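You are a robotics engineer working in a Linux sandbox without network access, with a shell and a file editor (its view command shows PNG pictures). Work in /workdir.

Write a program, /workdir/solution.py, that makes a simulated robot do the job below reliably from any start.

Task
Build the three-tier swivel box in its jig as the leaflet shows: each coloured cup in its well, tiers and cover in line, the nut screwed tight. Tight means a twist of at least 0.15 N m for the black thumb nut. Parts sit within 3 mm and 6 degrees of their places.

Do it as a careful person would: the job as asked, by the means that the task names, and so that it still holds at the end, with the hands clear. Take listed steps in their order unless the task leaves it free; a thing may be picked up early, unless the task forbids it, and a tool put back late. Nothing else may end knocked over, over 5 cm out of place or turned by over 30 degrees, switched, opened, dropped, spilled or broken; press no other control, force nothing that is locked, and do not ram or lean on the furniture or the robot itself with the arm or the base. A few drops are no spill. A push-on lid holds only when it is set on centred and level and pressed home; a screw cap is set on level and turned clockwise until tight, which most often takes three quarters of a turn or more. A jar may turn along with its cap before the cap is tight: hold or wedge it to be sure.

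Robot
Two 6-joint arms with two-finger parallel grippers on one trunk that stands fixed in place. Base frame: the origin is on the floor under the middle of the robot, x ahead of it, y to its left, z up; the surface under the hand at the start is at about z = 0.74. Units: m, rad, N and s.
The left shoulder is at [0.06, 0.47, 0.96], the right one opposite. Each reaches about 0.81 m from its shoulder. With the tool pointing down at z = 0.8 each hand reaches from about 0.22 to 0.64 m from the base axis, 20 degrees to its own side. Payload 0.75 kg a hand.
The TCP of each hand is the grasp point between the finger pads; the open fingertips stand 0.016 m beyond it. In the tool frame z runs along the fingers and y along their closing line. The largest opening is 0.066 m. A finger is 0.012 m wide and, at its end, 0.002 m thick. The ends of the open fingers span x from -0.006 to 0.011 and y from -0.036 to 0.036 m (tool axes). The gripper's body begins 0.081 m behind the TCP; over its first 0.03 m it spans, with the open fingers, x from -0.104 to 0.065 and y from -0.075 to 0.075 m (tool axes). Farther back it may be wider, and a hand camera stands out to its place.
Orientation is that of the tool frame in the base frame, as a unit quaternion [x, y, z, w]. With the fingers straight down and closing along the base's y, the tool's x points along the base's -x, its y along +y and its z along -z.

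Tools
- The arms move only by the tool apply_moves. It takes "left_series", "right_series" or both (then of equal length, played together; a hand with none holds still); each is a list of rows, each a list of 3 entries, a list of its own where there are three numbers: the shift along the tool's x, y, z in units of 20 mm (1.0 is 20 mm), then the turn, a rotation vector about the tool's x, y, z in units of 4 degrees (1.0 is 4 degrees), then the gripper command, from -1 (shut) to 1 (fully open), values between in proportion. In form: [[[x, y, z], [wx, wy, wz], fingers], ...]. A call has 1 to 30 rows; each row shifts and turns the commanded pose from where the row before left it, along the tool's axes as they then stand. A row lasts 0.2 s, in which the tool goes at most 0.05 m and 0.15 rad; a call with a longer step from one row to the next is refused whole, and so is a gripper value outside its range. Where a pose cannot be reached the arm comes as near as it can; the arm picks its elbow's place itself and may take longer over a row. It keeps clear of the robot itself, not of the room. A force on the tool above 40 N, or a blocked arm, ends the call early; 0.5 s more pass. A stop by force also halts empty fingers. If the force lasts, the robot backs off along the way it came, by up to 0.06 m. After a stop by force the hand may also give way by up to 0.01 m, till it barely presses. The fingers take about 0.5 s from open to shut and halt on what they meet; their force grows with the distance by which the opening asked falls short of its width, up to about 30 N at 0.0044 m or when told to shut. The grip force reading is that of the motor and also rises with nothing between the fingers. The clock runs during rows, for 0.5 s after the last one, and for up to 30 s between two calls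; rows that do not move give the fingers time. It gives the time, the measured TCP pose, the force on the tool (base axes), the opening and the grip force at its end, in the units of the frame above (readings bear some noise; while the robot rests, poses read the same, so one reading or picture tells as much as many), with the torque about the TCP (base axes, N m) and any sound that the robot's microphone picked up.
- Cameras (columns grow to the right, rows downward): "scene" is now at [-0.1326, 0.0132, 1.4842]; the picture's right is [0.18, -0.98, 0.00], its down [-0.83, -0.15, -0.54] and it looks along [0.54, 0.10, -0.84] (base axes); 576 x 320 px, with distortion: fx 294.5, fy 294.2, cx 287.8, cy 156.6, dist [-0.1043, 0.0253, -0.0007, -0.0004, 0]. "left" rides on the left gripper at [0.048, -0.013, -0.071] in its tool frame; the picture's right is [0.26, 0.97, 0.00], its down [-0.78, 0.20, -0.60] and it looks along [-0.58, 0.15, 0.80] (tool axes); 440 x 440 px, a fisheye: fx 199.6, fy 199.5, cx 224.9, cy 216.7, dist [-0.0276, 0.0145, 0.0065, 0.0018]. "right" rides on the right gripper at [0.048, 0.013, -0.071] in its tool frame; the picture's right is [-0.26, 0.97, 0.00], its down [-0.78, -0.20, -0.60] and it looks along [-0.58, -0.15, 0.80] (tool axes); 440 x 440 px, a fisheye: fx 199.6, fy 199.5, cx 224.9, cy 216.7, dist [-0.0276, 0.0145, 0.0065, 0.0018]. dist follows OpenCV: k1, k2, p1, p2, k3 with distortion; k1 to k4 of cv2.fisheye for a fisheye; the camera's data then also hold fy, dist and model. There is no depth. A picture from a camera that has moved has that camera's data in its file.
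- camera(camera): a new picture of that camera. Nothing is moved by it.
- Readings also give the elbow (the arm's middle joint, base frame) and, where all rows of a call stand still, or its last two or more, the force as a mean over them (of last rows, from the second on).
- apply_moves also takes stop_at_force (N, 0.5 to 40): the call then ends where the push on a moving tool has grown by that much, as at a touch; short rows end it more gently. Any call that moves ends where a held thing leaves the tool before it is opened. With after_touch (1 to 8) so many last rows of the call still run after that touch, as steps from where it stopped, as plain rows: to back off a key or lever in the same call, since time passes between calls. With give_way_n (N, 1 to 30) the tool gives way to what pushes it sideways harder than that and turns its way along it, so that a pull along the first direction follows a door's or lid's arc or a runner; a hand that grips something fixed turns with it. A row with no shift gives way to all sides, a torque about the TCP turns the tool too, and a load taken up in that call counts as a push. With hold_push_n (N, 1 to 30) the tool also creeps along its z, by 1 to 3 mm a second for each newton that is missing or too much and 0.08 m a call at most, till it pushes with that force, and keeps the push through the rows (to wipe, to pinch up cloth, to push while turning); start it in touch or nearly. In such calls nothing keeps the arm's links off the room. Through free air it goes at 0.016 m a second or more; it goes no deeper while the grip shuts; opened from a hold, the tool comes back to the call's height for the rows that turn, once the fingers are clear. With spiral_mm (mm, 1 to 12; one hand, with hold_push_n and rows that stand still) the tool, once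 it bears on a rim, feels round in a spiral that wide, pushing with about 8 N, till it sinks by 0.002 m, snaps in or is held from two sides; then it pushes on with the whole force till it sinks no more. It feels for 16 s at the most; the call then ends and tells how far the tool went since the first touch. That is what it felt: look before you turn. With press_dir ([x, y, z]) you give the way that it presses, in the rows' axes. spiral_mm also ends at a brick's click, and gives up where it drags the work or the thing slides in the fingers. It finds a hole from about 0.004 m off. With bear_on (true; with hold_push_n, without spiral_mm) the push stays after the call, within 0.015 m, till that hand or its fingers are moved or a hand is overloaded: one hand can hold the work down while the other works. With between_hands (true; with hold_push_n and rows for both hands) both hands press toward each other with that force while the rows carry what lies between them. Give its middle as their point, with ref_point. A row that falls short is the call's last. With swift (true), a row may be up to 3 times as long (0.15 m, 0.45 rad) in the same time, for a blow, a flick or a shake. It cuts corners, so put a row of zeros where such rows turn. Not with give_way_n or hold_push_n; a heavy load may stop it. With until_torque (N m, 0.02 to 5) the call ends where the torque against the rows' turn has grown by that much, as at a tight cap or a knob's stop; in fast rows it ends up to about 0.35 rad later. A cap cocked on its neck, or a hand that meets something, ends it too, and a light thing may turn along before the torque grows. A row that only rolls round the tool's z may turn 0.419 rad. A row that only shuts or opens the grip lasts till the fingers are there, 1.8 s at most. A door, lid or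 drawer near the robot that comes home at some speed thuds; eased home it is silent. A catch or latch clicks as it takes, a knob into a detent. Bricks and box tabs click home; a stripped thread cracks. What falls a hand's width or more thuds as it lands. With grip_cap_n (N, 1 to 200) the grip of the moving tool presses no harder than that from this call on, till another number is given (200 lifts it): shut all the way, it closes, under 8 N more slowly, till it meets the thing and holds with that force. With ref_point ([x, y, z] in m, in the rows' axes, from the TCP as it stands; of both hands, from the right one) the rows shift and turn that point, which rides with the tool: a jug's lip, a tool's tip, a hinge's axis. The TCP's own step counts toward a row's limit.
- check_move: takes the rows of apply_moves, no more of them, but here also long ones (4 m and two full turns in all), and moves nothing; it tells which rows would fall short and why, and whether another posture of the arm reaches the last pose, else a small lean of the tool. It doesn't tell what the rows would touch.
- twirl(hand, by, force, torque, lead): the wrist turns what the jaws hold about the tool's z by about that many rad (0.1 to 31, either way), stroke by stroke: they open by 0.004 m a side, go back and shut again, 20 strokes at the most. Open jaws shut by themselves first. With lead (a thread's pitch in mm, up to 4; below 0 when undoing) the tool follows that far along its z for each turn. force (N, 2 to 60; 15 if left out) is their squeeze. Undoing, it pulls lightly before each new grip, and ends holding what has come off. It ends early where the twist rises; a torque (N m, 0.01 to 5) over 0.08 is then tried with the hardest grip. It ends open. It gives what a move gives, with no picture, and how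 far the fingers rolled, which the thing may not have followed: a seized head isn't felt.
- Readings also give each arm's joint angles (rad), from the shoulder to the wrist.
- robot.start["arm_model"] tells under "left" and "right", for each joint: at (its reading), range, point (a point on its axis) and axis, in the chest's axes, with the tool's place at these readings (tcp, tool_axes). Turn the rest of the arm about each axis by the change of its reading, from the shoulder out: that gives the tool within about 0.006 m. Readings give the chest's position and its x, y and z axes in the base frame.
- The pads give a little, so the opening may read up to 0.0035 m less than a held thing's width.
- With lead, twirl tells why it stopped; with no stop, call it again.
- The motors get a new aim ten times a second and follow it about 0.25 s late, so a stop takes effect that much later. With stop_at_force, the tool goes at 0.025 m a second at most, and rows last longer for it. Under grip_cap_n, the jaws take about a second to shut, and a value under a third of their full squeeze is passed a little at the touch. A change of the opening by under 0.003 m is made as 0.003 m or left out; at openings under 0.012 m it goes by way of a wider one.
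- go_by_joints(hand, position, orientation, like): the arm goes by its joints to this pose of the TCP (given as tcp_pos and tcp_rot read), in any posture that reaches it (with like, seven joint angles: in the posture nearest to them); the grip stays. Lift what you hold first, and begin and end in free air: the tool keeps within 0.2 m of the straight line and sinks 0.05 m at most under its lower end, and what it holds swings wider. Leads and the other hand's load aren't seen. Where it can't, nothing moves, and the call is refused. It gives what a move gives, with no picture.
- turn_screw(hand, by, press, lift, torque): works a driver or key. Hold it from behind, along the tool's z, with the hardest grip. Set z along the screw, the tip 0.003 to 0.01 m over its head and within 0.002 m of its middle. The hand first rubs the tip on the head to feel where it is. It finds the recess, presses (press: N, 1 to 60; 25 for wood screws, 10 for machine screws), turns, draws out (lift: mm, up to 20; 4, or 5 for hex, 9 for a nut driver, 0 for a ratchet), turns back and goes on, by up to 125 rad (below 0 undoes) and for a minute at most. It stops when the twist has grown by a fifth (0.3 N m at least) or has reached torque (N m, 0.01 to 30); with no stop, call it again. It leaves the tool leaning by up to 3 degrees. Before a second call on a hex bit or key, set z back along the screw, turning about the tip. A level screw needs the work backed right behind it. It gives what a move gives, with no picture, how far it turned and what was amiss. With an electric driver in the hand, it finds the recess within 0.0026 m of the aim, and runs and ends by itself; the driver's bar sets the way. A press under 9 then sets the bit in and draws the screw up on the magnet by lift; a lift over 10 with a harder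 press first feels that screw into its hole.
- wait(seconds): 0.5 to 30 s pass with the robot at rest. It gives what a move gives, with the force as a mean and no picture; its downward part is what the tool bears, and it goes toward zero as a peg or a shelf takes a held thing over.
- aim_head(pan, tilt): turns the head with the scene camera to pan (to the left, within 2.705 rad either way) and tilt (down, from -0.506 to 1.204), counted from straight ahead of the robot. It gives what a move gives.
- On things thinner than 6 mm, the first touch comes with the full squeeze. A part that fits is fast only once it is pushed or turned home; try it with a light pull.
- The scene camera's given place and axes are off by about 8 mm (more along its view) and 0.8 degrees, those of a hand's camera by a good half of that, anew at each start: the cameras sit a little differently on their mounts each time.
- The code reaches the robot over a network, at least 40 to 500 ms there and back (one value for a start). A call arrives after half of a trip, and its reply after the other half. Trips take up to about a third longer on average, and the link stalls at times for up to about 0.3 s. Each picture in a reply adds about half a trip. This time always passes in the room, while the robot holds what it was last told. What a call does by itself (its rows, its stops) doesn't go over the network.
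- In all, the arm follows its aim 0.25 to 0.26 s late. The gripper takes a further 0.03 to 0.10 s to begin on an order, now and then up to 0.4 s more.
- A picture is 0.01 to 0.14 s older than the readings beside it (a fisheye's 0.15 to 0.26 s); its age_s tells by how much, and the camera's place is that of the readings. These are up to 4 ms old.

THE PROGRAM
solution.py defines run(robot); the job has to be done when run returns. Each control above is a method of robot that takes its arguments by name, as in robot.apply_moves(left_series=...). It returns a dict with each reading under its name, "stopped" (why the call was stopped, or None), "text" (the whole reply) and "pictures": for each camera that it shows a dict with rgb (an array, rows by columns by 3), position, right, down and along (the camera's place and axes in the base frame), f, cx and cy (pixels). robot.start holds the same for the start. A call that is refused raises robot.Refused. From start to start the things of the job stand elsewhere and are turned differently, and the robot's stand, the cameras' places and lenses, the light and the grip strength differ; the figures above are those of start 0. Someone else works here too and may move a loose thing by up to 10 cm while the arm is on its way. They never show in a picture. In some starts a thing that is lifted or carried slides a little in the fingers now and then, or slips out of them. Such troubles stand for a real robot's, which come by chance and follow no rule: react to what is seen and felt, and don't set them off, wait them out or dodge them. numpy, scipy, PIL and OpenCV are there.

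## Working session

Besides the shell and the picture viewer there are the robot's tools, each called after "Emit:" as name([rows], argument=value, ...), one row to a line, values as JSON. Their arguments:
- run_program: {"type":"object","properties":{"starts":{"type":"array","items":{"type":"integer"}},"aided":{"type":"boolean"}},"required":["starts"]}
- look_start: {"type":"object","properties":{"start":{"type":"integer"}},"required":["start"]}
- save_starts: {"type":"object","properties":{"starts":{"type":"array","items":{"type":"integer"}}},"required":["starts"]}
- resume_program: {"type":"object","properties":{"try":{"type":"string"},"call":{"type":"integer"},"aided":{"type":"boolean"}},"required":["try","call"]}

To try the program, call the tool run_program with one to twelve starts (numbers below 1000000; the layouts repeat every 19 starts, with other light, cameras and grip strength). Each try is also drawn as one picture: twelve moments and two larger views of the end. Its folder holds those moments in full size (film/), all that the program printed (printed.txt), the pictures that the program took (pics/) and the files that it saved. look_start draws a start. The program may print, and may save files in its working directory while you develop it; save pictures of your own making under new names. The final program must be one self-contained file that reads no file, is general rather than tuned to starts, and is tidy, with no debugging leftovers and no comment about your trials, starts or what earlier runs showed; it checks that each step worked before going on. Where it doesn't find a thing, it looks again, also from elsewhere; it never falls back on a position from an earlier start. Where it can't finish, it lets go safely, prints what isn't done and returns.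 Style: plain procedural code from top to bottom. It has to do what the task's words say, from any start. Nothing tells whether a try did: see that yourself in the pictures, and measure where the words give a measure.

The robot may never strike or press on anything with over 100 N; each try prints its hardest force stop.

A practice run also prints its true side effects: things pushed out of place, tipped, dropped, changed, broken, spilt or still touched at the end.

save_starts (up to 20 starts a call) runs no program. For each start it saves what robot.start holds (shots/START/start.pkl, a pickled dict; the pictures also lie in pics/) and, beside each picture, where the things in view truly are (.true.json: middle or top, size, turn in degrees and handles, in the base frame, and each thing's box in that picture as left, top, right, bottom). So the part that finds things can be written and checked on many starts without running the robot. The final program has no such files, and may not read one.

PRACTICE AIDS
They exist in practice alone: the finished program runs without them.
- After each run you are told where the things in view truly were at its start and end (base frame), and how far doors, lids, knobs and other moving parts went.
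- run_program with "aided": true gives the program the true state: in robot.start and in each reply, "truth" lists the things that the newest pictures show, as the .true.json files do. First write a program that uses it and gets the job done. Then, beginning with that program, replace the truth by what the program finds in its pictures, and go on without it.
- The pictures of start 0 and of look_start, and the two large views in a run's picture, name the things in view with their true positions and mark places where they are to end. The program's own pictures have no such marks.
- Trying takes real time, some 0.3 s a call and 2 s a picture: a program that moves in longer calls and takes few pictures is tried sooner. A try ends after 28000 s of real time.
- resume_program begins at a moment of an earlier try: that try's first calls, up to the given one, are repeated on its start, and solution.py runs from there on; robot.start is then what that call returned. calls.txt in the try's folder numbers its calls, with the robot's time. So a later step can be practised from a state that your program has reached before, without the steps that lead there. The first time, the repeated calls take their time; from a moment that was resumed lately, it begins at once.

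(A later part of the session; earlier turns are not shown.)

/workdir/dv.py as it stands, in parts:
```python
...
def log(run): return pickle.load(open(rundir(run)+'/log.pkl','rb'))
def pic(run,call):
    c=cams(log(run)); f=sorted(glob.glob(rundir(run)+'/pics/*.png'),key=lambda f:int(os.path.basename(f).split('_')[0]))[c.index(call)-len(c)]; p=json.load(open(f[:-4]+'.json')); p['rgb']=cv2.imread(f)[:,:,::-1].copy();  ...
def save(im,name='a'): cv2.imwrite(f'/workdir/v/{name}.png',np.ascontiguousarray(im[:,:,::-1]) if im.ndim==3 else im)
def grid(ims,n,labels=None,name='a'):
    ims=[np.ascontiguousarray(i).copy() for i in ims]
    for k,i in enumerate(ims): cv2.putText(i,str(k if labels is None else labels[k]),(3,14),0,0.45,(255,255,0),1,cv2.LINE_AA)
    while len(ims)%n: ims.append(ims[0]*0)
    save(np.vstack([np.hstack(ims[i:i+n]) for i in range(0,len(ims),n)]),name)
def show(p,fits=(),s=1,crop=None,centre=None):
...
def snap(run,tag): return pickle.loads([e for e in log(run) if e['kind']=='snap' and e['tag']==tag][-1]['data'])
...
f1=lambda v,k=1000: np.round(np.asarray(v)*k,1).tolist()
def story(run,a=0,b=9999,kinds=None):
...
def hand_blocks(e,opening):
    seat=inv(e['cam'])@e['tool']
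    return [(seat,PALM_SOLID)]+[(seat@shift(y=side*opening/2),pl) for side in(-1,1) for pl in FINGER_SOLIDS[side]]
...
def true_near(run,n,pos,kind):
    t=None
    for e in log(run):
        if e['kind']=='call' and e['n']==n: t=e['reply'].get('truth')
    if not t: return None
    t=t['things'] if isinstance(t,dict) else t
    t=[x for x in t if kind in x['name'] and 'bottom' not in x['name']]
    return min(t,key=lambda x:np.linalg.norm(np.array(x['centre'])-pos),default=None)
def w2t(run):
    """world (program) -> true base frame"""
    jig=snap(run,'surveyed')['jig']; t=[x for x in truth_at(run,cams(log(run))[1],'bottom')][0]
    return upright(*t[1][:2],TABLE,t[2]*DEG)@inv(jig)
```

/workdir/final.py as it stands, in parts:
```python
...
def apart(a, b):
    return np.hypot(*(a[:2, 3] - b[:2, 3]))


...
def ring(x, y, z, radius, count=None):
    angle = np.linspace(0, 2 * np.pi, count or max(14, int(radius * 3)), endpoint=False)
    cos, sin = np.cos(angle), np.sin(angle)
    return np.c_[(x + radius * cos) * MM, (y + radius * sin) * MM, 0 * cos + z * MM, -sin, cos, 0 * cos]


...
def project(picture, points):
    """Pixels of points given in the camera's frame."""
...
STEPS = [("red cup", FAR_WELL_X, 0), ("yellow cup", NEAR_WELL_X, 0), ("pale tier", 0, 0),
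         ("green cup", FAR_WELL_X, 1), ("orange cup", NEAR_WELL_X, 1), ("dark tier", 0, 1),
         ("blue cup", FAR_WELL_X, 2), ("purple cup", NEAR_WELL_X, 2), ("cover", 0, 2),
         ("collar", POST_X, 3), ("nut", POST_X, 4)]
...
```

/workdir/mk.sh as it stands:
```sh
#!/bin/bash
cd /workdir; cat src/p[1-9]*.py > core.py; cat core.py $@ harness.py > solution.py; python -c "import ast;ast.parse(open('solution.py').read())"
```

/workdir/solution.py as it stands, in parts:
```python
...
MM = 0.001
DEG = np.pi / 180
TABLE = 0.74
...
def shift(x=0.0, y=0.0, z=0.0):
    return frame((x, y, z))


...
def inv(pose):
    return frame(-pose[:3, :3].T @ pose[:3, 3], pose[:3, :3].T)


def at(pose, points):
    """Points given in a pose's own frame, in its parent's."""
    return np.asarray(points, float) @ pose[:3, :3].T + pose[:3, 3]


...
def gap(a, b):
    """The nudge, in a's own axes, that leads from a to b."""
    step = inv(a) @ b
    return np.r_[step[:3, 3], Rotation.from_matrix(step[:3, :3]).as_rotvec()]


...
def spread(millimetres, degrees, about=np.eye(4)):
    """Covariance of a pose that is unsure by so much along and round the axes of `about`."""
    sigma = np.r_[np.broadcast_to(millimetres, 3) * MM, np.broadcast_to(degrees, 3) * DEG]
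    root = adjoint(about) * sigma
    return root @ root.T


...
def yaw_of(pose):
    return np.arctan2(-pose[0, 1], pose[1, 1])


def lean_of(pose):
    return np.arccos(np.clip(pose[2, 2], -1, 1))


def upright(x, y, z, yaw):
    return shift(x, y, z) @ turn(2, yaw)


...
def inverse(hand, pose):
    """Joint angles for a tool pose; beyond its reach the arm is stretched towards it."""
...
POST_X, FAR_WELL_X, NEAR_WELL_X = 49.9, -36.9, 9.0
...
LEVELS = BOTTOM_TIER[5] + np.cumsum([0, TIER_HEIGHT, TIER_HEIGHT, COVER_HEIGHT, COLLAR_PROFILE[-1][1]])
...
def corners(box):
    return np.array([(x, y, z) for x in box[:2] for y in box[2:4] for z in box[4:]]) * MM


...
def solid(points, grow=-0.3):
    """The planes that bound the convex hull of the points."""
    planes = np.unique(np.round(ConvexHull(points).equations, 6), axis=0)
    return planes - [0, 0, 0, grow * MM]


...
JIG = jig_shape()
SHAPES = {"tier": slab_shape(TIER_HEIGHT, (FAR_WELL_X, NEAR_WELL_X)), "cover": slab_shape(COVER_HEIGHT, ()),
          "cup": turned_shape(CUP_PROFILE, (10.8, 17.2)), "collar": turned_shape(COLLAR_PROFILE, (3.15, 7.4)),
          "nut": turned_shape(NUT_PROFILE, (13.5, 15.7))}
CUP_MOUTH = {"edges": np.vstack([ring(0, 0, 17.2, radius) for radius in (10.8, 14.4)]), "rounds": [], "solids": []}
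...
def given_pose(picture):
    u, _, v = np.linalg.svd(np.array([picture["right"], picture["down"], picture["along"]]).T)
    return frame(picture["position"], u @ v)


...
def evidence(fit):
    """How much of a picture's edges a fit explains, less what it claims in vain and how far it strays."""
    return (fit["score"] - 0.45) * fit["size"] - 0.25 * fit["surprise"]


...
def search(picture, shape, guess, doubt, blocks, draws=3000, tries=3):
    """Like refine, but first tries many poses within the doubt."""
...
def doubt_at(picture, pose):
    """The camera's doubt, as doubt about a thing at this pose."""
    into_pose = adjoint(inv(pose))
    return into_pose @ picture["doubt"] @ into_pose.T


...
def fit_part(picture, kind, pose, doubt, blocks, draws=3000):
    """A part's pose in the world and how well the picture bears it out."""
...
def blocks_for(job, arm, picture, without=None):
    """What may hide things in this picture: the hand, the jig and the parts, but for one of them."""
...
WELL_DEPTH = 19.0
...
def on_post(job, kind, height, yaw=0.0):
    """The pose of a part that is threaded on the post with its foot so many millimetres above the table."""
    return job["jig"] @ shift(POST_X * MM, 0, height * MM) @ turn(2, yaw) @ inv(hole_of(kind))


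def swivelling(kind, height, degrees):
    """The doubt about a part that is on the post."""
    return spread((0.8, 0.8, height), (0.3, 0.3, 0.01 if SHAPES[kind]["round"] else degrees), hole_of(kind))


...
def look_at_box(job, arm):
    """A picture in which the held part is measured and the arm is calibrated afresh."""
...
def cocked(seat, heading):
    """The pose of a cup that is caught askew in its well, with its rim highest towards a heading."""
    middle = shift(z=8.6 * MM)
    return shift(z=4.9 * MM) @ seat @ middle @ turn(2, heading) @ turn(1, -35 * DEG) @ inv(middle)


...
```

Emit:
run_program(starts=[6000,6001,6002,6003,6004,6005,6006,6007,6008,6009])

```text
start 6000: the program ran to its end; ended at 895 s after 545 calls; force stops 0; side effects: none; picture: runs/057_start6000/film.png
truly, at the start (base frame, m): pale tier middle [0.465, 0.194, 0.751], turned -66.0 degrees; dark tier middle [0.485, -0.317, 0.751], turned -97.0 degrees; swivel cover middle [0.375, -0.118, 0.746], turned -88.0 degrees; little lacquered cup middle [0.36, 0.078, 0.748], turned -66.0 degrees; little lacquered cup middle [0.541, 0.079, 0.748], turned 14.0 degrees; little lacquered cup middle [0.265, 0.007, 0.748], turned 21.0 degrees; little lacquered cup middle [0.404, 0.318, 0.748], turned -67.0 degrees; little lacquered cup middle [0.359, 0.215, 0.748], turned 106.0 degrees; little lacquered cup middle [0.33, 0.353, 0.748], turned -56.0 degrees; brass collar middle [0.531, -0.12, 0.744], turned 49.0 degrees; black thumb nut middle [0.303, -0.239, 0.752], turned 89.0 degrees; bottom tier middle [0.45, -0.02, 0.793], turned -90.0 degrees; leaflet middle [0.677, -0.061, 0.873], turned -89.0 degrees
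truly, at the end (base frame, m): pale tier middle [0.45, -0.019, 0.778], turned -91.0 degrees; dark tier middle [0.45, -0.02, 0.801], turned -91.0 degrees; swivel cover middle [0.45, -0.02, 0.819], turned -91.0 degrees; little lacquered cup middle [0.45, 0.017, 0.802], turned 115.0 degrees; little lacquered cup middle [0.45, -0.028, 0.802], turned -30.0 degrees; brass collar middle [0.449, -0.069, 0.829], turned 34.0 degrees; black thumb nut middle [0.449, -0.07, 0.845], turned 99.0 degrees; grooved post middle [0.5, -0.512, 0.797], turned -90.0 degrees; stepped roof middle [0.35, -0.64, 0.769], turned -90.0 degrees; grooved post middle [0.5, -0.578, 0.797], turned 0.0 degrees; grooved post middle [0.5, -0.642, 0.797], turned -90.0 degrees; post holder middle [0.5, -0.61, 0.75], turned -90.0 degrees
truly, parts that move: door lever turns from 0 (shut) to 40 (open) degrees: -0 at the start, -0 to -0 on the way, -0 at the end
The box is built and the nut is tight.

start 6001: the program ran to its end; ended at 1095 s after 708 calls; force stops 0; side effects: none; picture: runs/057_start6001/film.png
truly, at the start (base frame, m): pale tier middle [0.482, 0.345, 0.751], turned -120.0 degrees; dark tier middle [0.527, 0.151, 0.751], turned -88.0 degrees; swivel cover middle [0.463, -0.117, 0.746], turned -69.0 degrees; little lacquered cup middle [0.354, 0.247, 0.748], turned 155.0 degrees; little lacquered cup middle [0.447, 0.24, 0.748], turned 127.0 degrees; little lacquered cup middle [0.284, 0.202, 0.748], turned 110.0 degrees; little lacquered cup middle [0.329, 0.063, 0.748], turned -83.0 degrees; little lacquered cup middle [0.253, 0.085, 0.748], turned 105.0 degrees; little lacquered cup middle [0.261, 0.368, 0.748], turned 153.0 degrees; brass collar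 middle [0.349, -0.186, 0.744], turned 122.0 degrees; black thumb nut middle [0.368, -0.044, 0.752], turned -110.0 degrees; bottom tier middle [0.45, 0.08, 0.793], turned -90.0 degrees; leaflet middle [0.696, 0.091, 0.873], turned -91.0 degrees; grooved post middle [0.5, -0.412, 0.797], turned -90.0 degrees
truly, at the end (base frame, m): pale tier middle [0.45, 0.079, 0.778], turned -91.0 degrees; dark tier middle [0.45, 0.079, 0.801], turned -90.0 degrees; swivel cover middle [0.45, 0.079, 0.819], turned -90.0 degrees; brass collar middle [0.45, 0.029, 0.829], turned -165.0 degrees; black thumb nut middle [0.449, 0.03, 0.845], turned -165.0 degrees; stepped roof middle [0.35, -0.54, 0.769], turned -90.0 degrees; grooved post middle [0.5, -0.412, 0.797], turned -90.0 degrees; grooved post middle [0.5, -0.478, 0.797], turned 0.0 degrees; grooved post middle [0.5, -0.542, 0.797], turned -90.0 degrees; post holder middle [0.5, -0.51, 0.75], turned -90.0 degrees; grooved post middle [0.5, -0.607, 0.797], turned 180.0 degrees
The box is built and the nut is tight.

start 6002: the program ran to its end; ended at 1061 s after 596 calls; force stops 0; side effects: none; picture: runs/057_start6002/film.png
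truly, at the start (base frame, m): pale tier middle [0.548, 0.206, 0.751], turned 91.0 degrees; dark tier middle [0.487, -0.31, 0.751], turned -162.0 degrees; swivel cover middle [0.351, -0.188, 0.746], turned -3.0 degrees; little lacquered cup middle [0.314, 0.169, 0.748], turned 96.0 degrees; little lacquered cup middle [0.334, 0.286, 0.748], turned -134.0 degrees; little lacquered cup middle [0.368, -0.001, 0.748], turned -37.0 degrees; little lacquered cup middle [0.331, 0.079, 0.748], turned -101.0 degrees; little lacquered cup middle [0.341, -0.101, 0.748], turned 53.0 degrees; little lacquered cup middle [0.552, 0.054, 0.748], turned -59.0 degrees; brass collar middle [0.481, 0.073, 0.744], turned 171.0 degrees; black thumb nut middle [0.312, -0.279, 0.752], turned 19.0 degrees; bottom tier middle [0.5, -0.07, 0.793], turned -90.0 degrees; leaflet middle [0.726, -0.058, 0.873], turned -89.0 degrees
truly, at the end (base frame, m): pale tier middle [0.5, -0.071, 0.778], turned -91.0 degrees; dark tier middle [0.5, -0.071, 0.801], turned -91.0 degrees; swivel cover middle [0.5, -0.071, 0.819], turned -90.0 degrees; brass collar middle [0.499, -0.121, 0.829], turned 157.0 degrees; black thumb nut middle [0.499, -0.12, 0.845], turned 23.0 degrees; grooved post middle [0.55, -0.562, 0.797], turned -90.0 degrees; stepped roof middle [0.4, -0.69, 0.769], turned -90.0 degrees; grooved post middle [0.55, -0.628, 0.797], turned 0.0 degrees
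truly, parts that move: door lever turns from 0 (shut) to 40 (open) degrees: -0 at the start, -0 to -0 on the way, -0 at the end
The box is built and the nut is tight.

start 6003: the program ran to its end; ended at 513 s after 309 calls; force stops 0; side effects: none; picture: runs/057_start6003/film.png
truly, at the start (base frame, m): pale tier middle [0.483, -0.011, 0.751], turned -90.0 degrees; dark tier middle [0.546, -0.325, 0.751], turned -92.0 degrees; swivel cover middle [0.318, -0.294, 0.746], turned 171.0 degrees; little lacquered cup middle [0.317, -0.088, 0.748], turned 171.0 degrees; little lacquered cup middle [0.254, 0.029, 0.748], turned -100.0 degrees; little lacquered cup middle [0.424, 0.319, 0.748], turned -124.0 degrees; little lacquered cup middle [0.307, 0.21, 0.748], turned 30.0 degrees; little lacquered cup middle [0.233, -0.046, 0.748], turned -126.0 degrees; little lacquered cup middle [0.4, 0.154, 0.748], turned -16.0 degrees; brass collar middle [0.392, -0.187, 0.744], turned 153.0 degrees; black thumb nut middle [0.33, 0.145, 0.752], turned -58.0 degrees; bottom tier middle [0.4, -0.02, 0.793], turned -90.0 degrees; leaflet middle [0.63, 0.006, 0.873], turned -88.0 degrees
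truly, at the end (base frame, m): pale tier middle [0.397, -0.021, 0.778], turned -86.0 degrees; dark tier middle [0.398, -0.021, 0.801], turned -87.0 degrees; swivel cover middle [0.318, -0.294, 0.746], turned 171.0 degrees; little lacquered cup middle [0.395, 0.016, 0.802], turned 29.0 degrees; little lacquered cup middle [0.4, 0.154, 0.748], turned -16.0 degrees; brass collar middle [0.392, -0.187, 0.744], turned 153.0 degrees; black thumb nut middle [0.33, 0.145, 0.752], turned -58.0 degrees; grooved post middle [0.45, -0.512, 0.797], turned -90.0 degrees; grooved post middle [0.45, -0.577, 0.797], turned 0.0 degrees; stepped roof middle [0.3, -0.64, 0.769], turned -90.0 degrees; grooved post middle [0.45, -0.642, 0.797], turned -90.0 degrees; post holder middle [0.45, -0.61, 0.75], turned -90.0 degrees; grooved post middle [0.45, -0.707, 0.797], turned -180.0 degrees
Stopped: the blue cup stays cocked in its well. Not done: putting in the blue cup, putting in the purple cup, putting in the cover, putting in the collar, putting in the nut, tightening the nut.

start 6004: the program ran to its end; ended at 958 s after 555 calls; force stops 0; side effects: none; picture: runs/057_start6004/film.png
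truly, at the start (base frame, m): pale tier middle [0.544, 0.073, 0.751], turned 164.0 degrees; dark tier middle [0.498, -0.336, 0.751], turned -18.0 degrees; swivel cover middle [0.369, -0.339, 0.746], turned -113.0 degrees; little lacquered cup middle [0.593, -0.182, 0.748], turned -72.0 degrees; little lacquered cup middle [0.42, 0.304, 0.748], turned -126.0 degrees; little lacquered cup middle [0.414, -0.169, 0.748], turned -60.0 degrees; little lacquered cup middle [0.492, -0.238, 0.748], turned -30.0 degrees; little lacquered cup middle [0.373, 0.193, 0.748], turned 122.0 degrees; little lacquered cup middle [0.356, -0.072, 0.748], turned 14.0 degrees; brass collar middle [0.408, -0.094, 0.744], turned -38.0 degrees; black thumb nut middle [0.312, -0.178, 0.752], turned 66.0 degrees; bottom tier middle [0.5, -0.07, 0.793], turned -90.0 degrees
truly, at the end (base frame, m): pale tier middle [0.5, -0.069, 0.778], turned -90.0 degrees; dark tier middle [0.5, -0.069, 0.801], turned -90.0 degrees; swivel cover middle [0.5, -0.069, 0.819], turned -90.0 degrees; little lacquered cup middle [0.501, -0.033, 0.802], turned 78.0 degrees; brass collar middle [0.5, -0.119, 0.829], turned -68.0 degrees; black thumb nut middle [0.5, -0.119, 0.845], turned -1.0 degrees; grooved post middle [0.55, -0.562, 0.797], turned -90.0 degrees; stepped roof middle [0.4, -0.69, 0.769], turned -90.0 degrees; grooved post middle [0.55, -0.627, 0.797], turned 0.0 degrees
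truly, parts that move: door lever turns from 0 (shut) to 40 (open) degrees: -0 at the start, -0 to -0 on the way, -0 at the end
The box is built and the nut is tight.

start 6005: the program ran to its end; ended at 1079 s after 549 calls; force stops 0; side effects: none; picture: runs/057_start6005/film.png
truly, at the start (base frame, m): pale tier middle [0.555, 0.292, 0.751], turned -112.0 degrees; dark tier middle [0.505, -0.261, 0.751], turned -76.0 degrees; swivel cover middle [0.344, -0.334, 0.746], turned -8.0 degrees; little lacquered cup middle [0.356, -0.002, 0.748], turned -107.0 degrees; little lacquered cup middle [0.308, 0.286, 0.748], turned -23.0 degrees; little lacquered cup middle [0.254, -0.109, 0.748], turned -98.0 degrees; little lacquered cup middle [0.259, -0.046, 0.748], turned 6.0 degrees; little lacquered cup middle [0.539, 0.114, 0.748], turned -115.0 degrees; little lacquered cup middle [0.354, 0.086, 0.748], turned -98.0 degrees; brass collar middle [0.468, -0.147, 0.744], turned -6.0 degrees; black thumb nut middle [0.341, -0.149, 0.752], turned 163.0 degrees; bottom tier middle [0.45, -0.02, 0.793], turned -90.0 degrees; leaflet middle [0.69, -0.004, 0.873], turned -90.0 degrees
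truly, at the end (base frame, m): pale tier middle [0.45, -0.021, 0.778], turned -91.0 degrees; dark tier middle [0.45, -0.021, 0.801], turned -91.0 degrees; swivel cover middle [0.45, -0.021, 0.819], turned -91.0 degrees; little lacquered cup middle [0.45, 0.015, 0.802], turned -116.0 degrees; little lacquered cup middle [0.45, -0.03, 0.802], turned -97.0 degrees; black thumb nut middle [0.45, -0.07, 0.845], turned 111.0 degrees; grooved post middle [0.5, -0.512, 0.797], turned -90.0 degrees; stepped roof middle [0.35, -0.64, 0.769], turned -90.0 degrees; grooved post middle [0.5, -0.578, 0.797], turned 0.0 degrees; grooved post middle [0.5, -0.642, 0.797], turned -90.0 degrees
truly, parts that move: door lever turns from 0 (shut) to 40 (open) degrees: -0 at the start, -0 to -0 on the way, -0 at the end
The box is built and the nut is tight.

start 6006: the program ran to its end; ended at 1066 s after 654 calls; force stops 0; side effects: none; picture: runs/057_start6006/film.png
truly, at the start (base frame, m): pale tier middle [0.567, 0.3, 0.751], turned 76.0 degrees; dark tier middle [0.582, -0.133, 0.751], turned -82.0 degrees; swivel cover middle [0.441, -0.267, 0.746], turned -92.0 degrees; little lacquered cup middle [0.405, 0.392, 0.748], turned 171.0 degrees; little lacquered cup middle [0.454, 0.334, 0.748], turned 153.0 degrees; little lacquered cup middle [0.329, 0.113, 0.748], turned -80.0 degrees; little lacquered cup middle [0.403, -0.07, 0.748], turned -57.0 degrees; little lacquered cup middle [0.422, 0.07, 0.748], turned -92.0 degrees; little lacquered cup middle [0.565, 0.168, 0.748], turned -112.0 degrees; brass collar middle [0.375, -0.003, 0.744], turned -82.0 degrees; black thumb nut middle [0.31, -0.317, 0.752], turned -160.0 degrees;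 bottom tier middle [0.5, 0.03, 0.793], turned -90.0 degrees; leaflet middle [0.743, 0.017, 0.873], turned -88.0 degrees
truly, at the end (base frame, m): pale tier middle [0.5, 0.03, 0.778], turned -91.0 degrees; dark tier middle [0.5, 0.03, 0.801], turned -91.0 degrees; swivel cover middle [0.5, 0.03, 0.819], turned -91.0 degrees; brass collar middle [0.499, -0.02, 0.829], turned -68.0 degrees; black thumb nut middle [0.499, -0.02, 0.845], turned -151.0 degrees; stepped roof middle [0.4, -0.59, 0.769], turned -90.0 degrees; grooved post middle [0.55, -0.462, 0.797], turned -90.0 degrees; grooved post middle [0.55, -0.528, 0.797], turned 0.0 degrees; grooved post middle [0.55, -0.592, 0.797], turned -90.0 degrees
truly, parts that move: door lever turns from 0 (shut) to 40 (open) degrees: -0 at the start, -0 to -0 on the way, -0 at the end
The box is built and the nut is tight.

start 6007: the program ran to its end; ended at 1019 s after 600 calls; force stops 0; side effects: none; picture: runs/057_start6007/film.png
truly, at the start (base frame, m): pale tier middle [0.426, 0.249, 0.751], turned -21.0 degrees; dark tier middle [0.537, -0.331, 0.751], turned 8.0 degrees; swivel cover middle [0.392, -0.318, 0.746], turned 44.0 degrees; little lacquered cup middle [0.396, 0.092, 0.748], turned -22.0 degrees; little lacquered cup middle [0.262, 0.144, 0.748], turned 31.0 degrees; little lacquered cup middle [0.541, 0.036, 0.748], turned 23.0 degrees; little lacquered cup middle [0.275, -0.083, 0.748], turned -30.0 degrees; little lacquered cup middle [0.287, 0.207, 0.748], turned 85.0 degrees; little lacquered cup middle [0.502, 0.16, 0.748], turned -6.0 degrees; black thumb nut middle [0.362, -0.172, 0.752], turned 104.0 degrees; bottom tier middle [0.45, -0.07, 0.793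], turned -90.0 degrees
truly, at the end (base frame, m): pale tier middle [0.45, -0.07, 0.778], turned -91.0 degrees; dark tier middle [0.45, -0.07, 0.801], turned -91.0 degrees; swivel cover middle [0.45, -0.07, 0.819], turned -91.0 degrees; brass collar middle [0.449, -0.12, 0.829], turned -67.0 degrees; black thumb nut middle [0.45, -0.12, 0.845], turned 50.0 degrees; grooved post middle [0.5, -0.562, 0.797], turned -90.0 degrees; stepped roof middle [0.35, -0.69, 0.769], turned -90.0 degrees; grooved post middle [0.5, -0.628, 0.797], turned 0.0 degrees
truly, parts that move: door lever turns from 0 (shut) to 40 (open) degrees: -0 at the start, -0 to -0 on the way, -0 at the end
The box is built and the nut is tight.

start 6008: the program ran to its end; ended at 1298 s after 744 calls; force stops 0; side effects: none; picture: runs/057_start6008/film.png
truly, at the start (base frame, m): pale tier middle [0.518, 0.229, 0.751], turned -88.0 degrees; dark tier middle [0.632, -0.188, 0.751], turned -110.0 degrees; swivel cover middle [0.528, -0.234, 0.746], turned 100.0 degrees; little lacquered cup middle [0.461, -0.008, 0.748], turned 9.0 degrees; little lacquered cup middle [0.357, 0.113, 0.748], turned 172.0 degrees; little lacquered cup middle [0.722, 0.327, 0.748], turned 132.0 degrees; little lacquered cup middle [0.42, 0.24, 0.748], turned -52.0 degrees; little lacquered cup middle [0.436, 0.067, 0.748], turned -145.0 degrees; little lacquered cup middle [0.402, 0.185, 0.748], turned 93.0 degrees; brass collar middle [0.644, 0.116, 0.744], turned 153.0 degrees; black thumb nut middle [0.411, -0.173, 0.752], turned 179.0 degrees; bottom tier middle [0.55, 0.03, 0.793], turned -90.0 degrees
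truly, at the end (base frame, m): pale tier middle [0.55, 0.03, 0.778], turned -91.0 degrees; dark tier middle [0.55, 0.03, 0.801], turned -91.0 degrees; swivel cover middle [0.55, 0.031, 0.819], turned -90.0 degrees; brass collar middle [0.55, -0.02, 0.829], turned 139.0 degrees; black thumb nut middle [0.549, -0.019, 0.845], turned 81.0 degrees; stepped roof middle [0.45, -0.59, 0.769], turned -90.0 degrees; grooved post middle [0.6, -0.462, 0.797], turned -90.0 degrees
truly, parts that move: door lever turns from 0 (shut) to 40 (open) degrees: -0 at the start, -0 to -0 on the way, -0 at the end
The box is built and the nut is tight.

start 6009: the program ran to its end; ended at 1153 s after 618 calls; force stops 0; side effects: none; picture: runs/057_start6009/film.png
truly, at the start (base frame, m): pale tier middle [0.578, 0.077, 0.751], turned -135.0 degrees; dark tier middle [0.681, -0.395, 0.751], turned -139.0 degrees; swivel cover middle [0.59, -0.273, 0.746], turned -9.0 degrees; little lacquered cup middle [0.622, 0.206, 0.748], turned 92.0 degrees; little lacquered cup middle [0.461, 0.089, 0.748], turned -151.0 degrees; little lacquered cup middle [0.471, -0.196, 0.748], turned 170.0 degrees; little lacquered cup middle [0.338, 0.174, 0.748], turned 15.0 degrees; little lacquered cup middle [0.35, -0.001, 0.748], turned 22.0 degrees; little lacquered cup middle [0.463, -0.121, 0.748], turned -53.0 degrees; brass collar middle [0.342, -0.178, 0.744], turned -167.0 degrees; black thumb nut middle [0.447, -0.306, 0.752], turned -179.0 degrees; bottom tier middle [0.55, -0.12, 0.793], turned -90.0 degrees
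truly, at the end (base frame, m): pale tier middle [0.55, -0.12, 0.778], turned -90.0 degrees; dark tier middle [0.55, -0.12, 0.801], turned -90.0 degrees; swivel cover middle [0.55, -0.12, 0.819], turned -90.0 degrees; little lacquered cup middle [0.551, -0.082, 0.756], turned 45.0 degrees; little lacquered cup middle [0.551, -0.128, 0.756], turned 123.0 degrees; little lacquered cup middle [0.551, -0.083, 0.802], turned 1.0 degrees; little lacquered cup middle [0.551, -0.129, 0.802], turned -45.0 degrees; black thumb nut middle [0.55, -0.17, 0.845], turned 129.0 degrees
truly, parts that move: door lever turns from 0 (shut) to 40 (open) degrees: -0 at the start, -0 to -0 on the way, -0 at the end
The box is built and the nut is tight.
```

```bash
cd /workdir && tail -52 runs/057_start6003/calls.txt | grep camera | tr '\n' ';' && python - <<'E'
import cv2, glob, numpy as np
fs=sorted(glob.glob('runs/057_start6003/pics/*.png'),key=lambda f:int(f.split('/')[-1].split('_')[0]))
fs=fs[-8:]; print(fs)
ims=[]
for f in fs:
    im=cv2.imread(f)[::-1,::-1]; im=cv2.resize(im[170:370,115:315],None,fx=1.9,fy=1.9,interpolation=cv2.INTER_CUBIC); cv2.putText(im,f.split('/')[-1],(3,14),0,0.5,(0,255,255),1); ims.append(im)
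cv2.imwrite('v/a.png',np.vstack([np.hstack(ims[:4]),np.hstack(ims[4:])]))
E
```

```text
267 450.7 s camera;274 460.4 s camera;282 471.5 s camera;291 483.3 s camera;300 495.3 s camera;['runs/057_start6003/pics/288_left.png', 'runs/057_start6003/pics/290_left.png', 'runs/057_start6003/pics/292_left.png', 'runs/057_start6003/pics/303_left.png', 'runs/057_start6003/pics/310_left.png', 'runs/057_start6003/pics/318_left.png', 'runs/057_start6003/pics/328_left.png', 'runs/057_start6003/pics/337_left.png']
```

View /workdir/v/a.png

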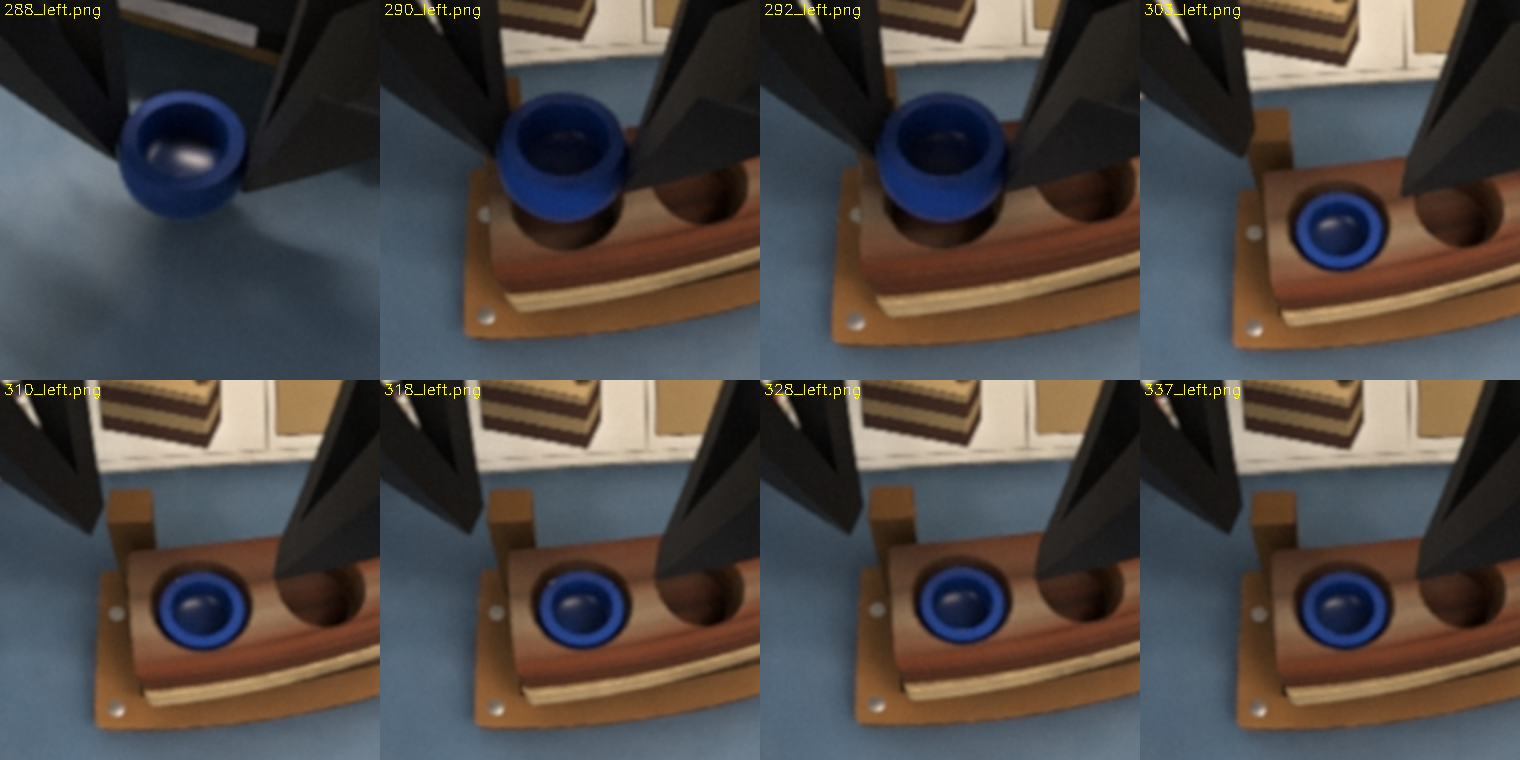

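```bash
cd /workdir && cat > r_upto.py <<'E'


def fasten(job):
    pass


STEPS_ALL = STEPS
_install = install
def install(job, name, x, level):
    if name == "cover":
        raise RuntimeError("enough")
    _install(job, name, x, level)
E
./mk.sh r_upto.py
```

```text
(no output)
```

Emit:
run_program(starts=[6003], aided=true)

```text
start 6003: the program ran to its end; ended at 426 s after 249 calls; force stops 0; side effects: none; picture: runs/058_start6003/film.png
truly, at the start (base frame, m): pale tier middle [0.483, -0.011, 0.751], turned -90.0 degrees; dark tier middle [0.546, -0.325, 0.751], turned -92.0 degrees; swivel cover middle [0.318, -0.294, 0.746], turned 171.0 degrees; little lacquered cup middle [0.317, -0.088, 0.748], turned 171.0 degrees; little lacquered cup middle [0.254, 0.029, 0.748], turned -100.0 degrees; little lacquered cup middle [0.424, 0.319, 0.748], turned -124.0 degrees; little lacquered cup middle [0.307, 0.21, 0.748], turned 30.0 degrees; little lacquered cup middle [0.233, -0.046, 0.748], turned -126.0 degrees; little lacquered cup middle [0.4, 0.154, 0.748], turned -16.0 degrees; brass collar middle [0.392, -0.187, 0.744], turned 153.0 degrees; black thumb nut middle [0.33, 0.145, 0.752], turned -58.0 degrees; bottom tier middle [0.4, -0.02, 0.793], turned -90.0 degrees; leaflet middle [0.63, 0.006, 0.873], turned -88.0 degrees
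truly, at the end (base frame, m): pale tier middle [0.397, -0.02, 0.778], turned -86.0 degrees; dark tier middle [0.397, -0.02, 0.801], turned -86.0 degrees; swivel cover middle [0.318, -0.294, 0.746], turned 171.0 degrees; little lacquered cup middle [0.395, 0.017, 0.802], turned 23.0 degrees; little lacquered cup middle [0.397, -0.028, 0.802], turned -30.0 degrees; brass collar middle [0.392, -0.187, 0.744], turned 153.0 degrees; black thumb nut middle [0.33, 0.145, 0.752], turned -58.0 degrees; grooved post middle [0.45, -0.512, 0.797], turned -90.0 degrees; grooved post middle [0.45, -0.577, 0.797], turned 0.0 degrees; stepped roof middle [0.3, -0.64, 0.769], turned -90.0 degrees; grooved post middle [0.45, -0.642, 0.797], turned -90.0 degrees; post holder middle [0.45, -0.61, 0.75], turned -90.0 degrees; grooved post middle [0.45, -0.707, 0.797], turned -180.0 degrees
Traceback (most recent call last):
  File "solution.py", line 2001, in run
    build(job)
    ~~~~~^^^^^
  File "solution.py", line 1954, in build
    install(job, name, x, level)
    ~~~~~~~^^^^^^^^^^^^^^^^^^^^^
  File "solution.py", line 2022, in install
    raise RuntimeError("enough")
RuntimeError: enough

Stopped: enough. Not done: putting in the cover, putting in the collar, putting in the nut, tightening the nut.
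calls 249 t 426.0 cpu 52 MB 297
```

```bash
cd /workdir && cp final_v057.py solution.py && cat > t65.py <<'E'
from dv import *
run='058_start6003'; L=log(run)
story(run,180,260)
legs=[e for e in L if e['kind']=='leg']; n=[e['n'] for e in legs if e['name']=='blue cup'][0]
job=pickle.loads([e for e in L if e['kind']=='snap' and e['tag']=='leg' and e['n']==n][0]['data'])
class R:
    def camera(s,camera): return {'pictures':{camera:s.p}}
r=R(); arm=job['arms']['left']; arm['robot']=r
def load(k,opening):
    f=f'runs/057_start6003/pics/{k}_left.png'; p=json.load(open(f[:-4]+'.json')); p['rgb']=cv2.imread(f)[:,:,::-1].copy(); r.p=p; arm['opening']=opening
    arm['q']=inverse('left',given_pose(p)@inv(arm['given mount']))
tier=job['parts']['dark tier']; print('tier',f1(gap(on_post(job,'tier',LEVELS[1]),tier['pose'])[:3]),yaw_of(inv(job['jig'])@tier['pose'])/DEG)
cup=job['parts']['blue cup']
e=[e for e in L if e['kind']=='fit' and e['what']=='cup' and e['n']>n and e['fit']][5]
cup['in hand']=cup['as gripped']=inv(e['tool'])@e['cam']@e['fit']['pose']; arm['held']=cup
for k in (290,292):
    load(k,0.032); p=look_at_box(job,arm)
    sc,pose=fit_part(p,'tier',tier['pose'],swivelling('tier',0.2,2),blocks_for(job,arm,p,tier)); print(k,'tier fit',sc,f1(gap(on_post(job,'tier',LEVELS[1]),pose)[:3]),yaw_of(inv(job['jig'])@pose)/DEG)
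    t2=pose if sc>0.6 else tier['pose']
arm['held']=None
ims=[]
for name,tp in (('before',tier['pose']),('measured',t2)):
  seat=upright(*at(tp,(FAR_WELL_X*MM,0,0))[:2],TABLE+(LEVELS[2]-WELL_DEPTH)*MM,0); cup['pose']=seat
  for k in (303,310,318,328,337):
    load(k,0.041 if k==303 else 0.049); picture=look_at_box(job,arm); camera=inv(picture['pose'])
    blocks = picture["blocks"] + [(camera @ job["jig"], planes) for planes in JIG["solids"][2:]]
    doubt = doubt_at(picture, seat) + spread((1.2, 1.2, 0.7), (1, 1, 0.01))
    F = [search(picture, CUP_MOUTH, camera @ seat, doubt, blocks)]
    blocks.append((camera @ seat, solid(corners((-40, 40, -40, 40, 0, WELL_DEPTH)))))
    shape, doubt = dict(SHAPES["cup"], edges=CUP_MOUTH["edges"]), spread(1, (6, 6, 0.01), shift(z=8.6 * MM))
    F += [search(picture, shape, camera @ cocked(seat, heading), doubt, blocks, 300, 1) for heading in np.arange(0, 360, 30) * DEG]
    b=max(filter(None,F[1:]),key=evidence)
    print(name,k,'level %.2f size %.0f ev %.1f'%(F[0]['score'],F[0]['size'],evidence(F[0])),f1(gap(seat,picture['pose']@F[0]['pose'])[:3]),'cocked %.2f size %.0f ev %.1f lean %.0f'%(b['score'],b['size'],evidence(b),lean_of(picture['pose']@b['pose'])/DEG),f1(gap(seat,picture['pose']@b['pose'])[:3]))
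    if name=='measured': ims.append(np.vstack([show(picture,[F[0]],4,280),show(picture,[b],4,280)]))
save(np.hstack(ims))
E
python t65.py
```

```text
 L@192[-1.3,-0.7,1.7] dip6.0/[-2.0,1.4,-5.9] D[1.9,0.2,33.5] D[0.8,0.5,21.0] D[1.1,0.4,8.9] D[1.2,0.6,-0.5] seat0.77[-1.5,1.0,-0.1],3.6
201 blue cup l  t6 c0.4: p0.79/0.8,-0.6 p0.78/0.4,-0.0 p0.79/0.1,0.7 G[2.8,-1.9,-4.9] p0.76/0.4,-0.2 L@223[-0.4,0.2,12.1] D[1.4,-1.2,3.3] D[1.7,-2.2,3.0] home0.70[0.6,-0.3,1.0]
228 purple cup l  t12 c0.5: p0.81/0.5,-1.7 p0.88/0.6,-0.8 p0.86/0.2,0.0 G[0.2,0.8,0.2] p0.65/0.3,-0.6 L@243[-0.5,-0.1,12.7] D[0.4,-1.1,-0.4] home0.80[-0.6,-1.2,1.0]
tier [-1.4, -2.1, 0.0] 3.574194348030784
290 tier fit 0.7931000083711512 [-0.9, -2.3, -0.3] 3.4415070583353486
292 tier fit 0.7741396748085558 [-1.1, -2.2, -0.1] 3.507013370488419
before 303 level 0.54 size 71 ev 5.7 [-1.2, -1.8, 0.4] cocked 0.67 size 61 ev 8.4 lean 40 [6.1, 1.4, 7.7]
before 310 level 0.56 size 71 ev 6.7 [-1.2, -1.9, 0.5] cocked 0.67 size 59 ev 11.9 lean 40 [6.2, 1.5, 7.7]
before 318 level 0.56 size 71 ev 6.7 [-1.0, -2.2, 0.5] cocked 0.65 size 60 ev 11.1 lean 39 [6.0, 1.4, 7.6]
before 328 level 0.56 size 70 ev 6.9 [-0.6, -1.8, 0.4] cocked 0.65 size 61 ev 10.8 lean 39 [6.4, 1.5, 7.7]
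before 337 level 0.56 size 70 ev 7.2 [-0.1, -1.8, 0.6] cocked 0.66 size 60 ev 11.0 lean 38 [6.5, 1.9, 7.8]
measured 303 level 0.54 size 71 ev 5.9 [-1.1, -1.6, 0.4] cocked 0.68 size 61 ev 12.1 lean 40 [6.2, 1.6, 7.8]
measured 310 level 0.56 size 71 ev 6.9 [-1.1, -1.7, 0.4] cocked 0.67 size 69 ev 11.1 lean 40 [5.5, -4.9, 8.5]
measured 318 level 0.56 size 71 ev 7.1 [-0.9, -2.0, 0.5] cocked 0.66 size 61 ev 10.6 lean 40 [6.3, 1.3, 7.6]
measured 328 level 0.56 size 70 ev 7.0 [-0.5, -1.6, 0.4] cocked 0.65 size 61 ev 9.9 lean 39 [6.5, 1.7, 7.8]
measured 337 level 0.56 size 70 ev 7.3 [-0.0, -1.6, 0.5] cocked 0.65 size 60 ev 10.7 lean 38 [6.5, 2.2, 7.7]
```

View /workdir/v/a.png

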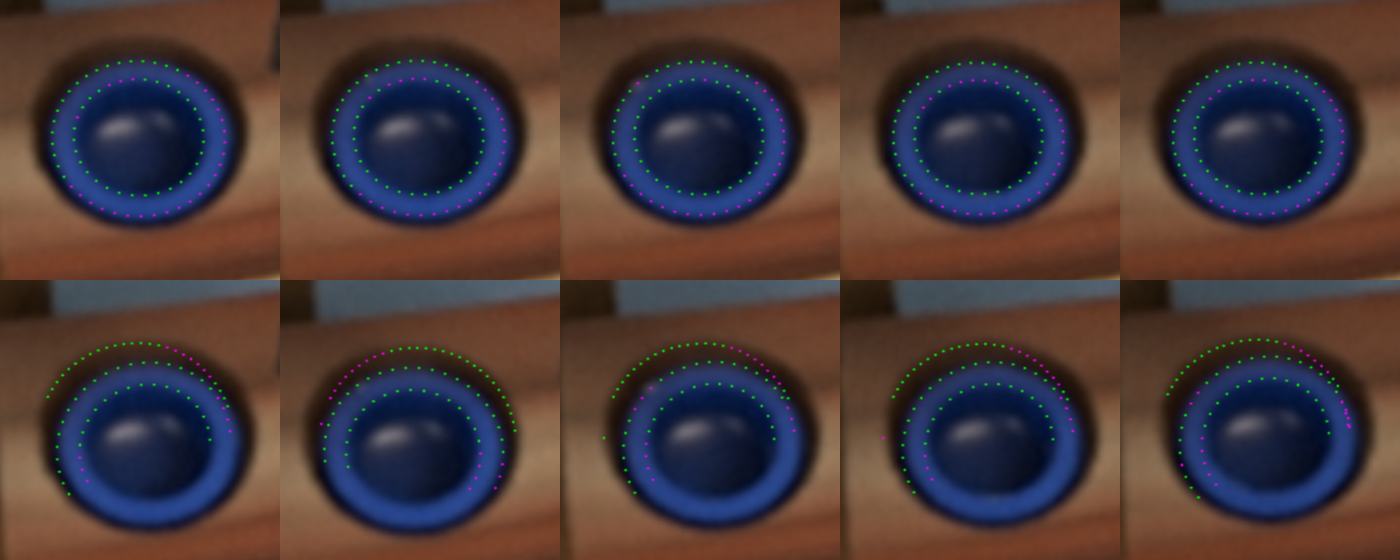

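```bash
cd /workdir && cat > t66.py <<'E'
from dv import *
from collections import Counter
cases=[]
for r in sorted(sum((glob.glob('runs/%s*'%a) for a in '027 028 033 035 036 037 040 043 044 052 054 055 058'.split()),[])):
    r=r[5:]
    if not os.path.exists('runs/'+r+'/log.pkl') or not glob.glob('runs/'+r+'/pics/*.png'): continue
    L=log(r); last=None; seen=set()
    if not any(e['kind']=='snap' and e['tag']=='surveyed' for e in L): continue
    try: jig=snap(r,'surveyed')['jig']; W=w2t(r)
    except Exception as x: continue
    for e in L:
        if e['kind']=='call' and 't' in e['reply']: last=e['reply']
        if e['kind']=='fit' and e['what']=='other' and e['call'] not in seen and e['cam'] is not None and e['call']:
            seat=e['cam']@e['guess']
            if apart(seat,jig)>0.06 or lean_of(seat)>0.02 or not 0.745<seat[2,3]<0.80: continue
            seen.add(e['call']); t=true_near(r,e['call'],at(W@seat,(0,0,0.009)),'cup')
            if t is None or np.linalg.norm(np.array(t['centre'])-at(W@seat,(0,0,0.009)))>0.012: continue
            p=pic(r,e['call']); p['pose']=e['cam']; p['tool']=e['tool']; p['blocks']=hand_blocks(e,last[p['name']+'_gripper_width']); p['doubt']=spread(0.6,0.2,p['tool'])
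            cases.append((r,e['call'],p,seat,jig,t['tilt']))
pickle.dump(cases,open('wells.pkl','wb')); print(len(cases),Counter(int(c[5]//5*5) for c in cases))
E
time python t66.py; cat >> t65.py <<'E'
out=[]
for k in (303,310,318,328,337):
    load(k,0.041 if k==303 else 0.049); p=look_at_box(job,arm)
    out.append(('057_start6003',k,{a:b for a,b in p.items() if a not in('features','edge maps')},seat,job['jig'],0))
pickle.dump(out,open('wells2.pkl','wb'))
E
python t65.py >/dev/null; ls -la wells*.pkl
```

```text
506 Counter({0: 503, 30: 1, 40: 1, 25: 1})
-rw-r--r-- 1 agent agent 295095084 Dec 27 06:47 wells.pkl
-rw-r--r-- 1 agent agent   2917659 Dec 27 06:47 wells2.pkl
real	0m28.594s
user	0m19.594s
sys	0m3.604s
```

```bash
cd /workdir && cat > t67.py <<'E'
from dv import *
from multiprocessing import Pool
C=pickle.load(open('wells.pkl','rb'))+pickle.load(open('wells2.pkl','rb'))
WELL_MOUTH={"edges": ring(0, 0, WELL_DEPTH, 17.55), "rounds": [], "solids": []}
def one(i):
    r,call,picture,seat,jig,tilt=C[i]; picture=dict(picture); camera=inv(picture['pose'])
    blocks = picture["blocks"] + [(camera @ jig, planes) for planes in JIG["solids"][2:]]
    doubt = doubt_at(picture, seat) + spread((1.2, 1.2, 0.7), (1, 1, 0.01))
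    level = search(picture, CUP_MOUTH, camera @ seat, doubt, blocks)
    tier=[(camera @ seat, solid(corners((-40, 40, -40, 40, 0, WELL_DEPTH))))]
    shape, d2 = dict(SHAPES["cup"], edges=CUP_MOUTH["edges"]), spread(1, (6, 6, 0.01), shift(z=8.6 * MM))
    F = [f for f in (search(picture, shape, camera @ cocked(seat, heading), d2, blocks+tier, 300, 1) for heading in np.arange(0, 360, 30) * DEG) if f]
    if not level or not F: return (r,call,tilt,None)
    def rim(extra):
        f=search(picture, WELL_MOUTH, camera@seat, doubt, blocks+extra, 300, 1)
        return evidence(f) if f else 0
    w0=rim([]); old=evidence(level)-max(map(evidence,F))
    new=evidence(level)+w0-max(evidence(f)+rim([(f['pose'],SHAPES['cup']['solids'][0])]) for f in F)
    return (r,call,tilt,old,new,level['score'],w0)
with Pool(2) as P: R=P.map(one,range(len(C)),8)
pickle.dump(R,open('wellsR.pkl','wb'))
R=[r for r in R if r[3] is not None]; print(len(R))
print('cocked',[(r[0],r[1],r[2],round(r[3],1),round(r[4],1)) for r in R if r[2]>12])
lv=[r for r in R if r[2]<=12]
for k in (3,4):
    print(np.percentile([r[k] for r in lv],[0,1,2,5,10,50]).round(1))
    for r in sorted(lv,key=lambda r:r[k])[:12]: print('  ',r[0],r[1],r[2],np.round(r[3:],2))
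E
time OMP_NUM_THREADS=1 OPENBLAS_NUM_THREADS=1 python t67.py
```

```text
511
cocked [('036_start1016', 62, 34, np.float64(-14.5), np.float64(-14.5)), ('040_start1037', 249, 40, np.float64(-13.7), np.float64(-16.5)), ('040_start1037', 258, 28, np.float64(-5.4), np.float64(-3.3))]
[-6.4 -1.8 -0.7  2.9  4.9 17.8]
   052_start1047 63 0 [-6.38 -6.41  0.61 19.29]
   057_start6003 303 0 [-6.27 -6.04  0.54 20.68]
   057_start6003 318 0 [-5.   -4.61  0.55 20.41]
   057_start6003 328 0 [-2.65 -0.79  0.55 20.58]
   035_start1013 60 0 [-2.36 -2.36  0.73 18.84]
   036_start1015 80 0 [-1.84 -1.85  0.66 15.04]
   052_start1047 71 0 [-1.56 -1.57  0.71 20.32]
   027_start273 58 0 [-1.46 -1.46  0.58 21.25]
   035_start1006 230 0 [-1.29 -0.75  0.64 16.49]
   052_start1021 79 0 [-1.23 -1.24  0.68 17.45]
   028_start280 83 0 [-0.72 -0.58  0.68 16.47]
   036_start1015 61 0 [-0.69  0.29  0.75 14.2 ]
[-6.4 -1.6 -0.6  2.9  4.9 17.7]
   052_start1047 63 0 [-6.38 -6.41  0.61 19.29]
   057_start6003 303 0 [-6.27 -6.04  0.54 20.68]
   057_start6003 318 0 [-5.   -4.61  0.55 20.41]
   035_start1013 60 0 [-2.36 -2.36  0.73 18.84]
   036_start1015 80 0 [-1.84 -1.85  0.66 15.04]
   052_start1047 71 0 [-1.56 -1.57  0.71 20.32]
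   027_start273 58 0 [-1.46 -1.46  0.58 21.25]
   052_start1021 79 0 [-1.23 -1.24  0.68 17.45]
   057_start6003 328 0 [-2.65 -0.79  0.55 20.58]
   035_start1006 230 0 [-1.29 -0.75  0.64 16.49]
   028_start280 83 0 [-0.72 -0.58  0.68 16.47]
   036_start1015 70 0 [-0.5  -0.47  0.72 10.42]
real	2m4.905s
user	3m55.916s
sys	0m5.809s
```

```bash
cd /workdir && cat > t68.py <<'E'
from dv import *
C=pickle.load(open('wells.pkl','rb'))+pickle.load(open('wells2.pkl','rb'))
R=pickle.load(open('wellsR.pkl','rb'))
idx=[i for i,r in enumerate(R) if r[2]>12]+sorted([i for i,r in enumerate(R) if r[2]<=12 and r[3] is not None],key=lambda i:R[i][3])[:25]
pickle.dump([C[i] for i in idx],open('wells_hard.pkl','wb'))
ims=[];lab=[]
for i in idx[:12]:
    r,call,picture,seat,jig,tilt=C[i]; picture=dict(picture); camera=inv(picture['pose'])
    blocks = picture["blocks"] + [(camera @ jig, planes) for planes in JIG["solids"][2:]]
    tier=[(camera @ seat, solid(corners((-40, 40, -40, 40, 0, WELL_DEPTH))))]
    shape, d2 = dict(SHAPES["cup"], edges=CUP_MOUTH["edges"]), spread(1, (6, 6, 0.01), shift(z=8.6 * MM))
    b = max((f for f in (search(picture, shape, camera @ cocked(seat, heading), d2, blocks+tier, 300, 1) for heading in np.arange(0, 360, 30) * DEG) if f),key=evidence)
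    c=project(picture,at(camera@seat,(0,0,0.018)))
    ims.append(np.vstack([show(picture,[],3,240,c),show(picture,[b],3,240,c)])); lab.append('%s/%d t%d'%(r[9:],call,tilt))
grid(ims,6,lab)
E
python t68.py
```

```text
(no output)
```

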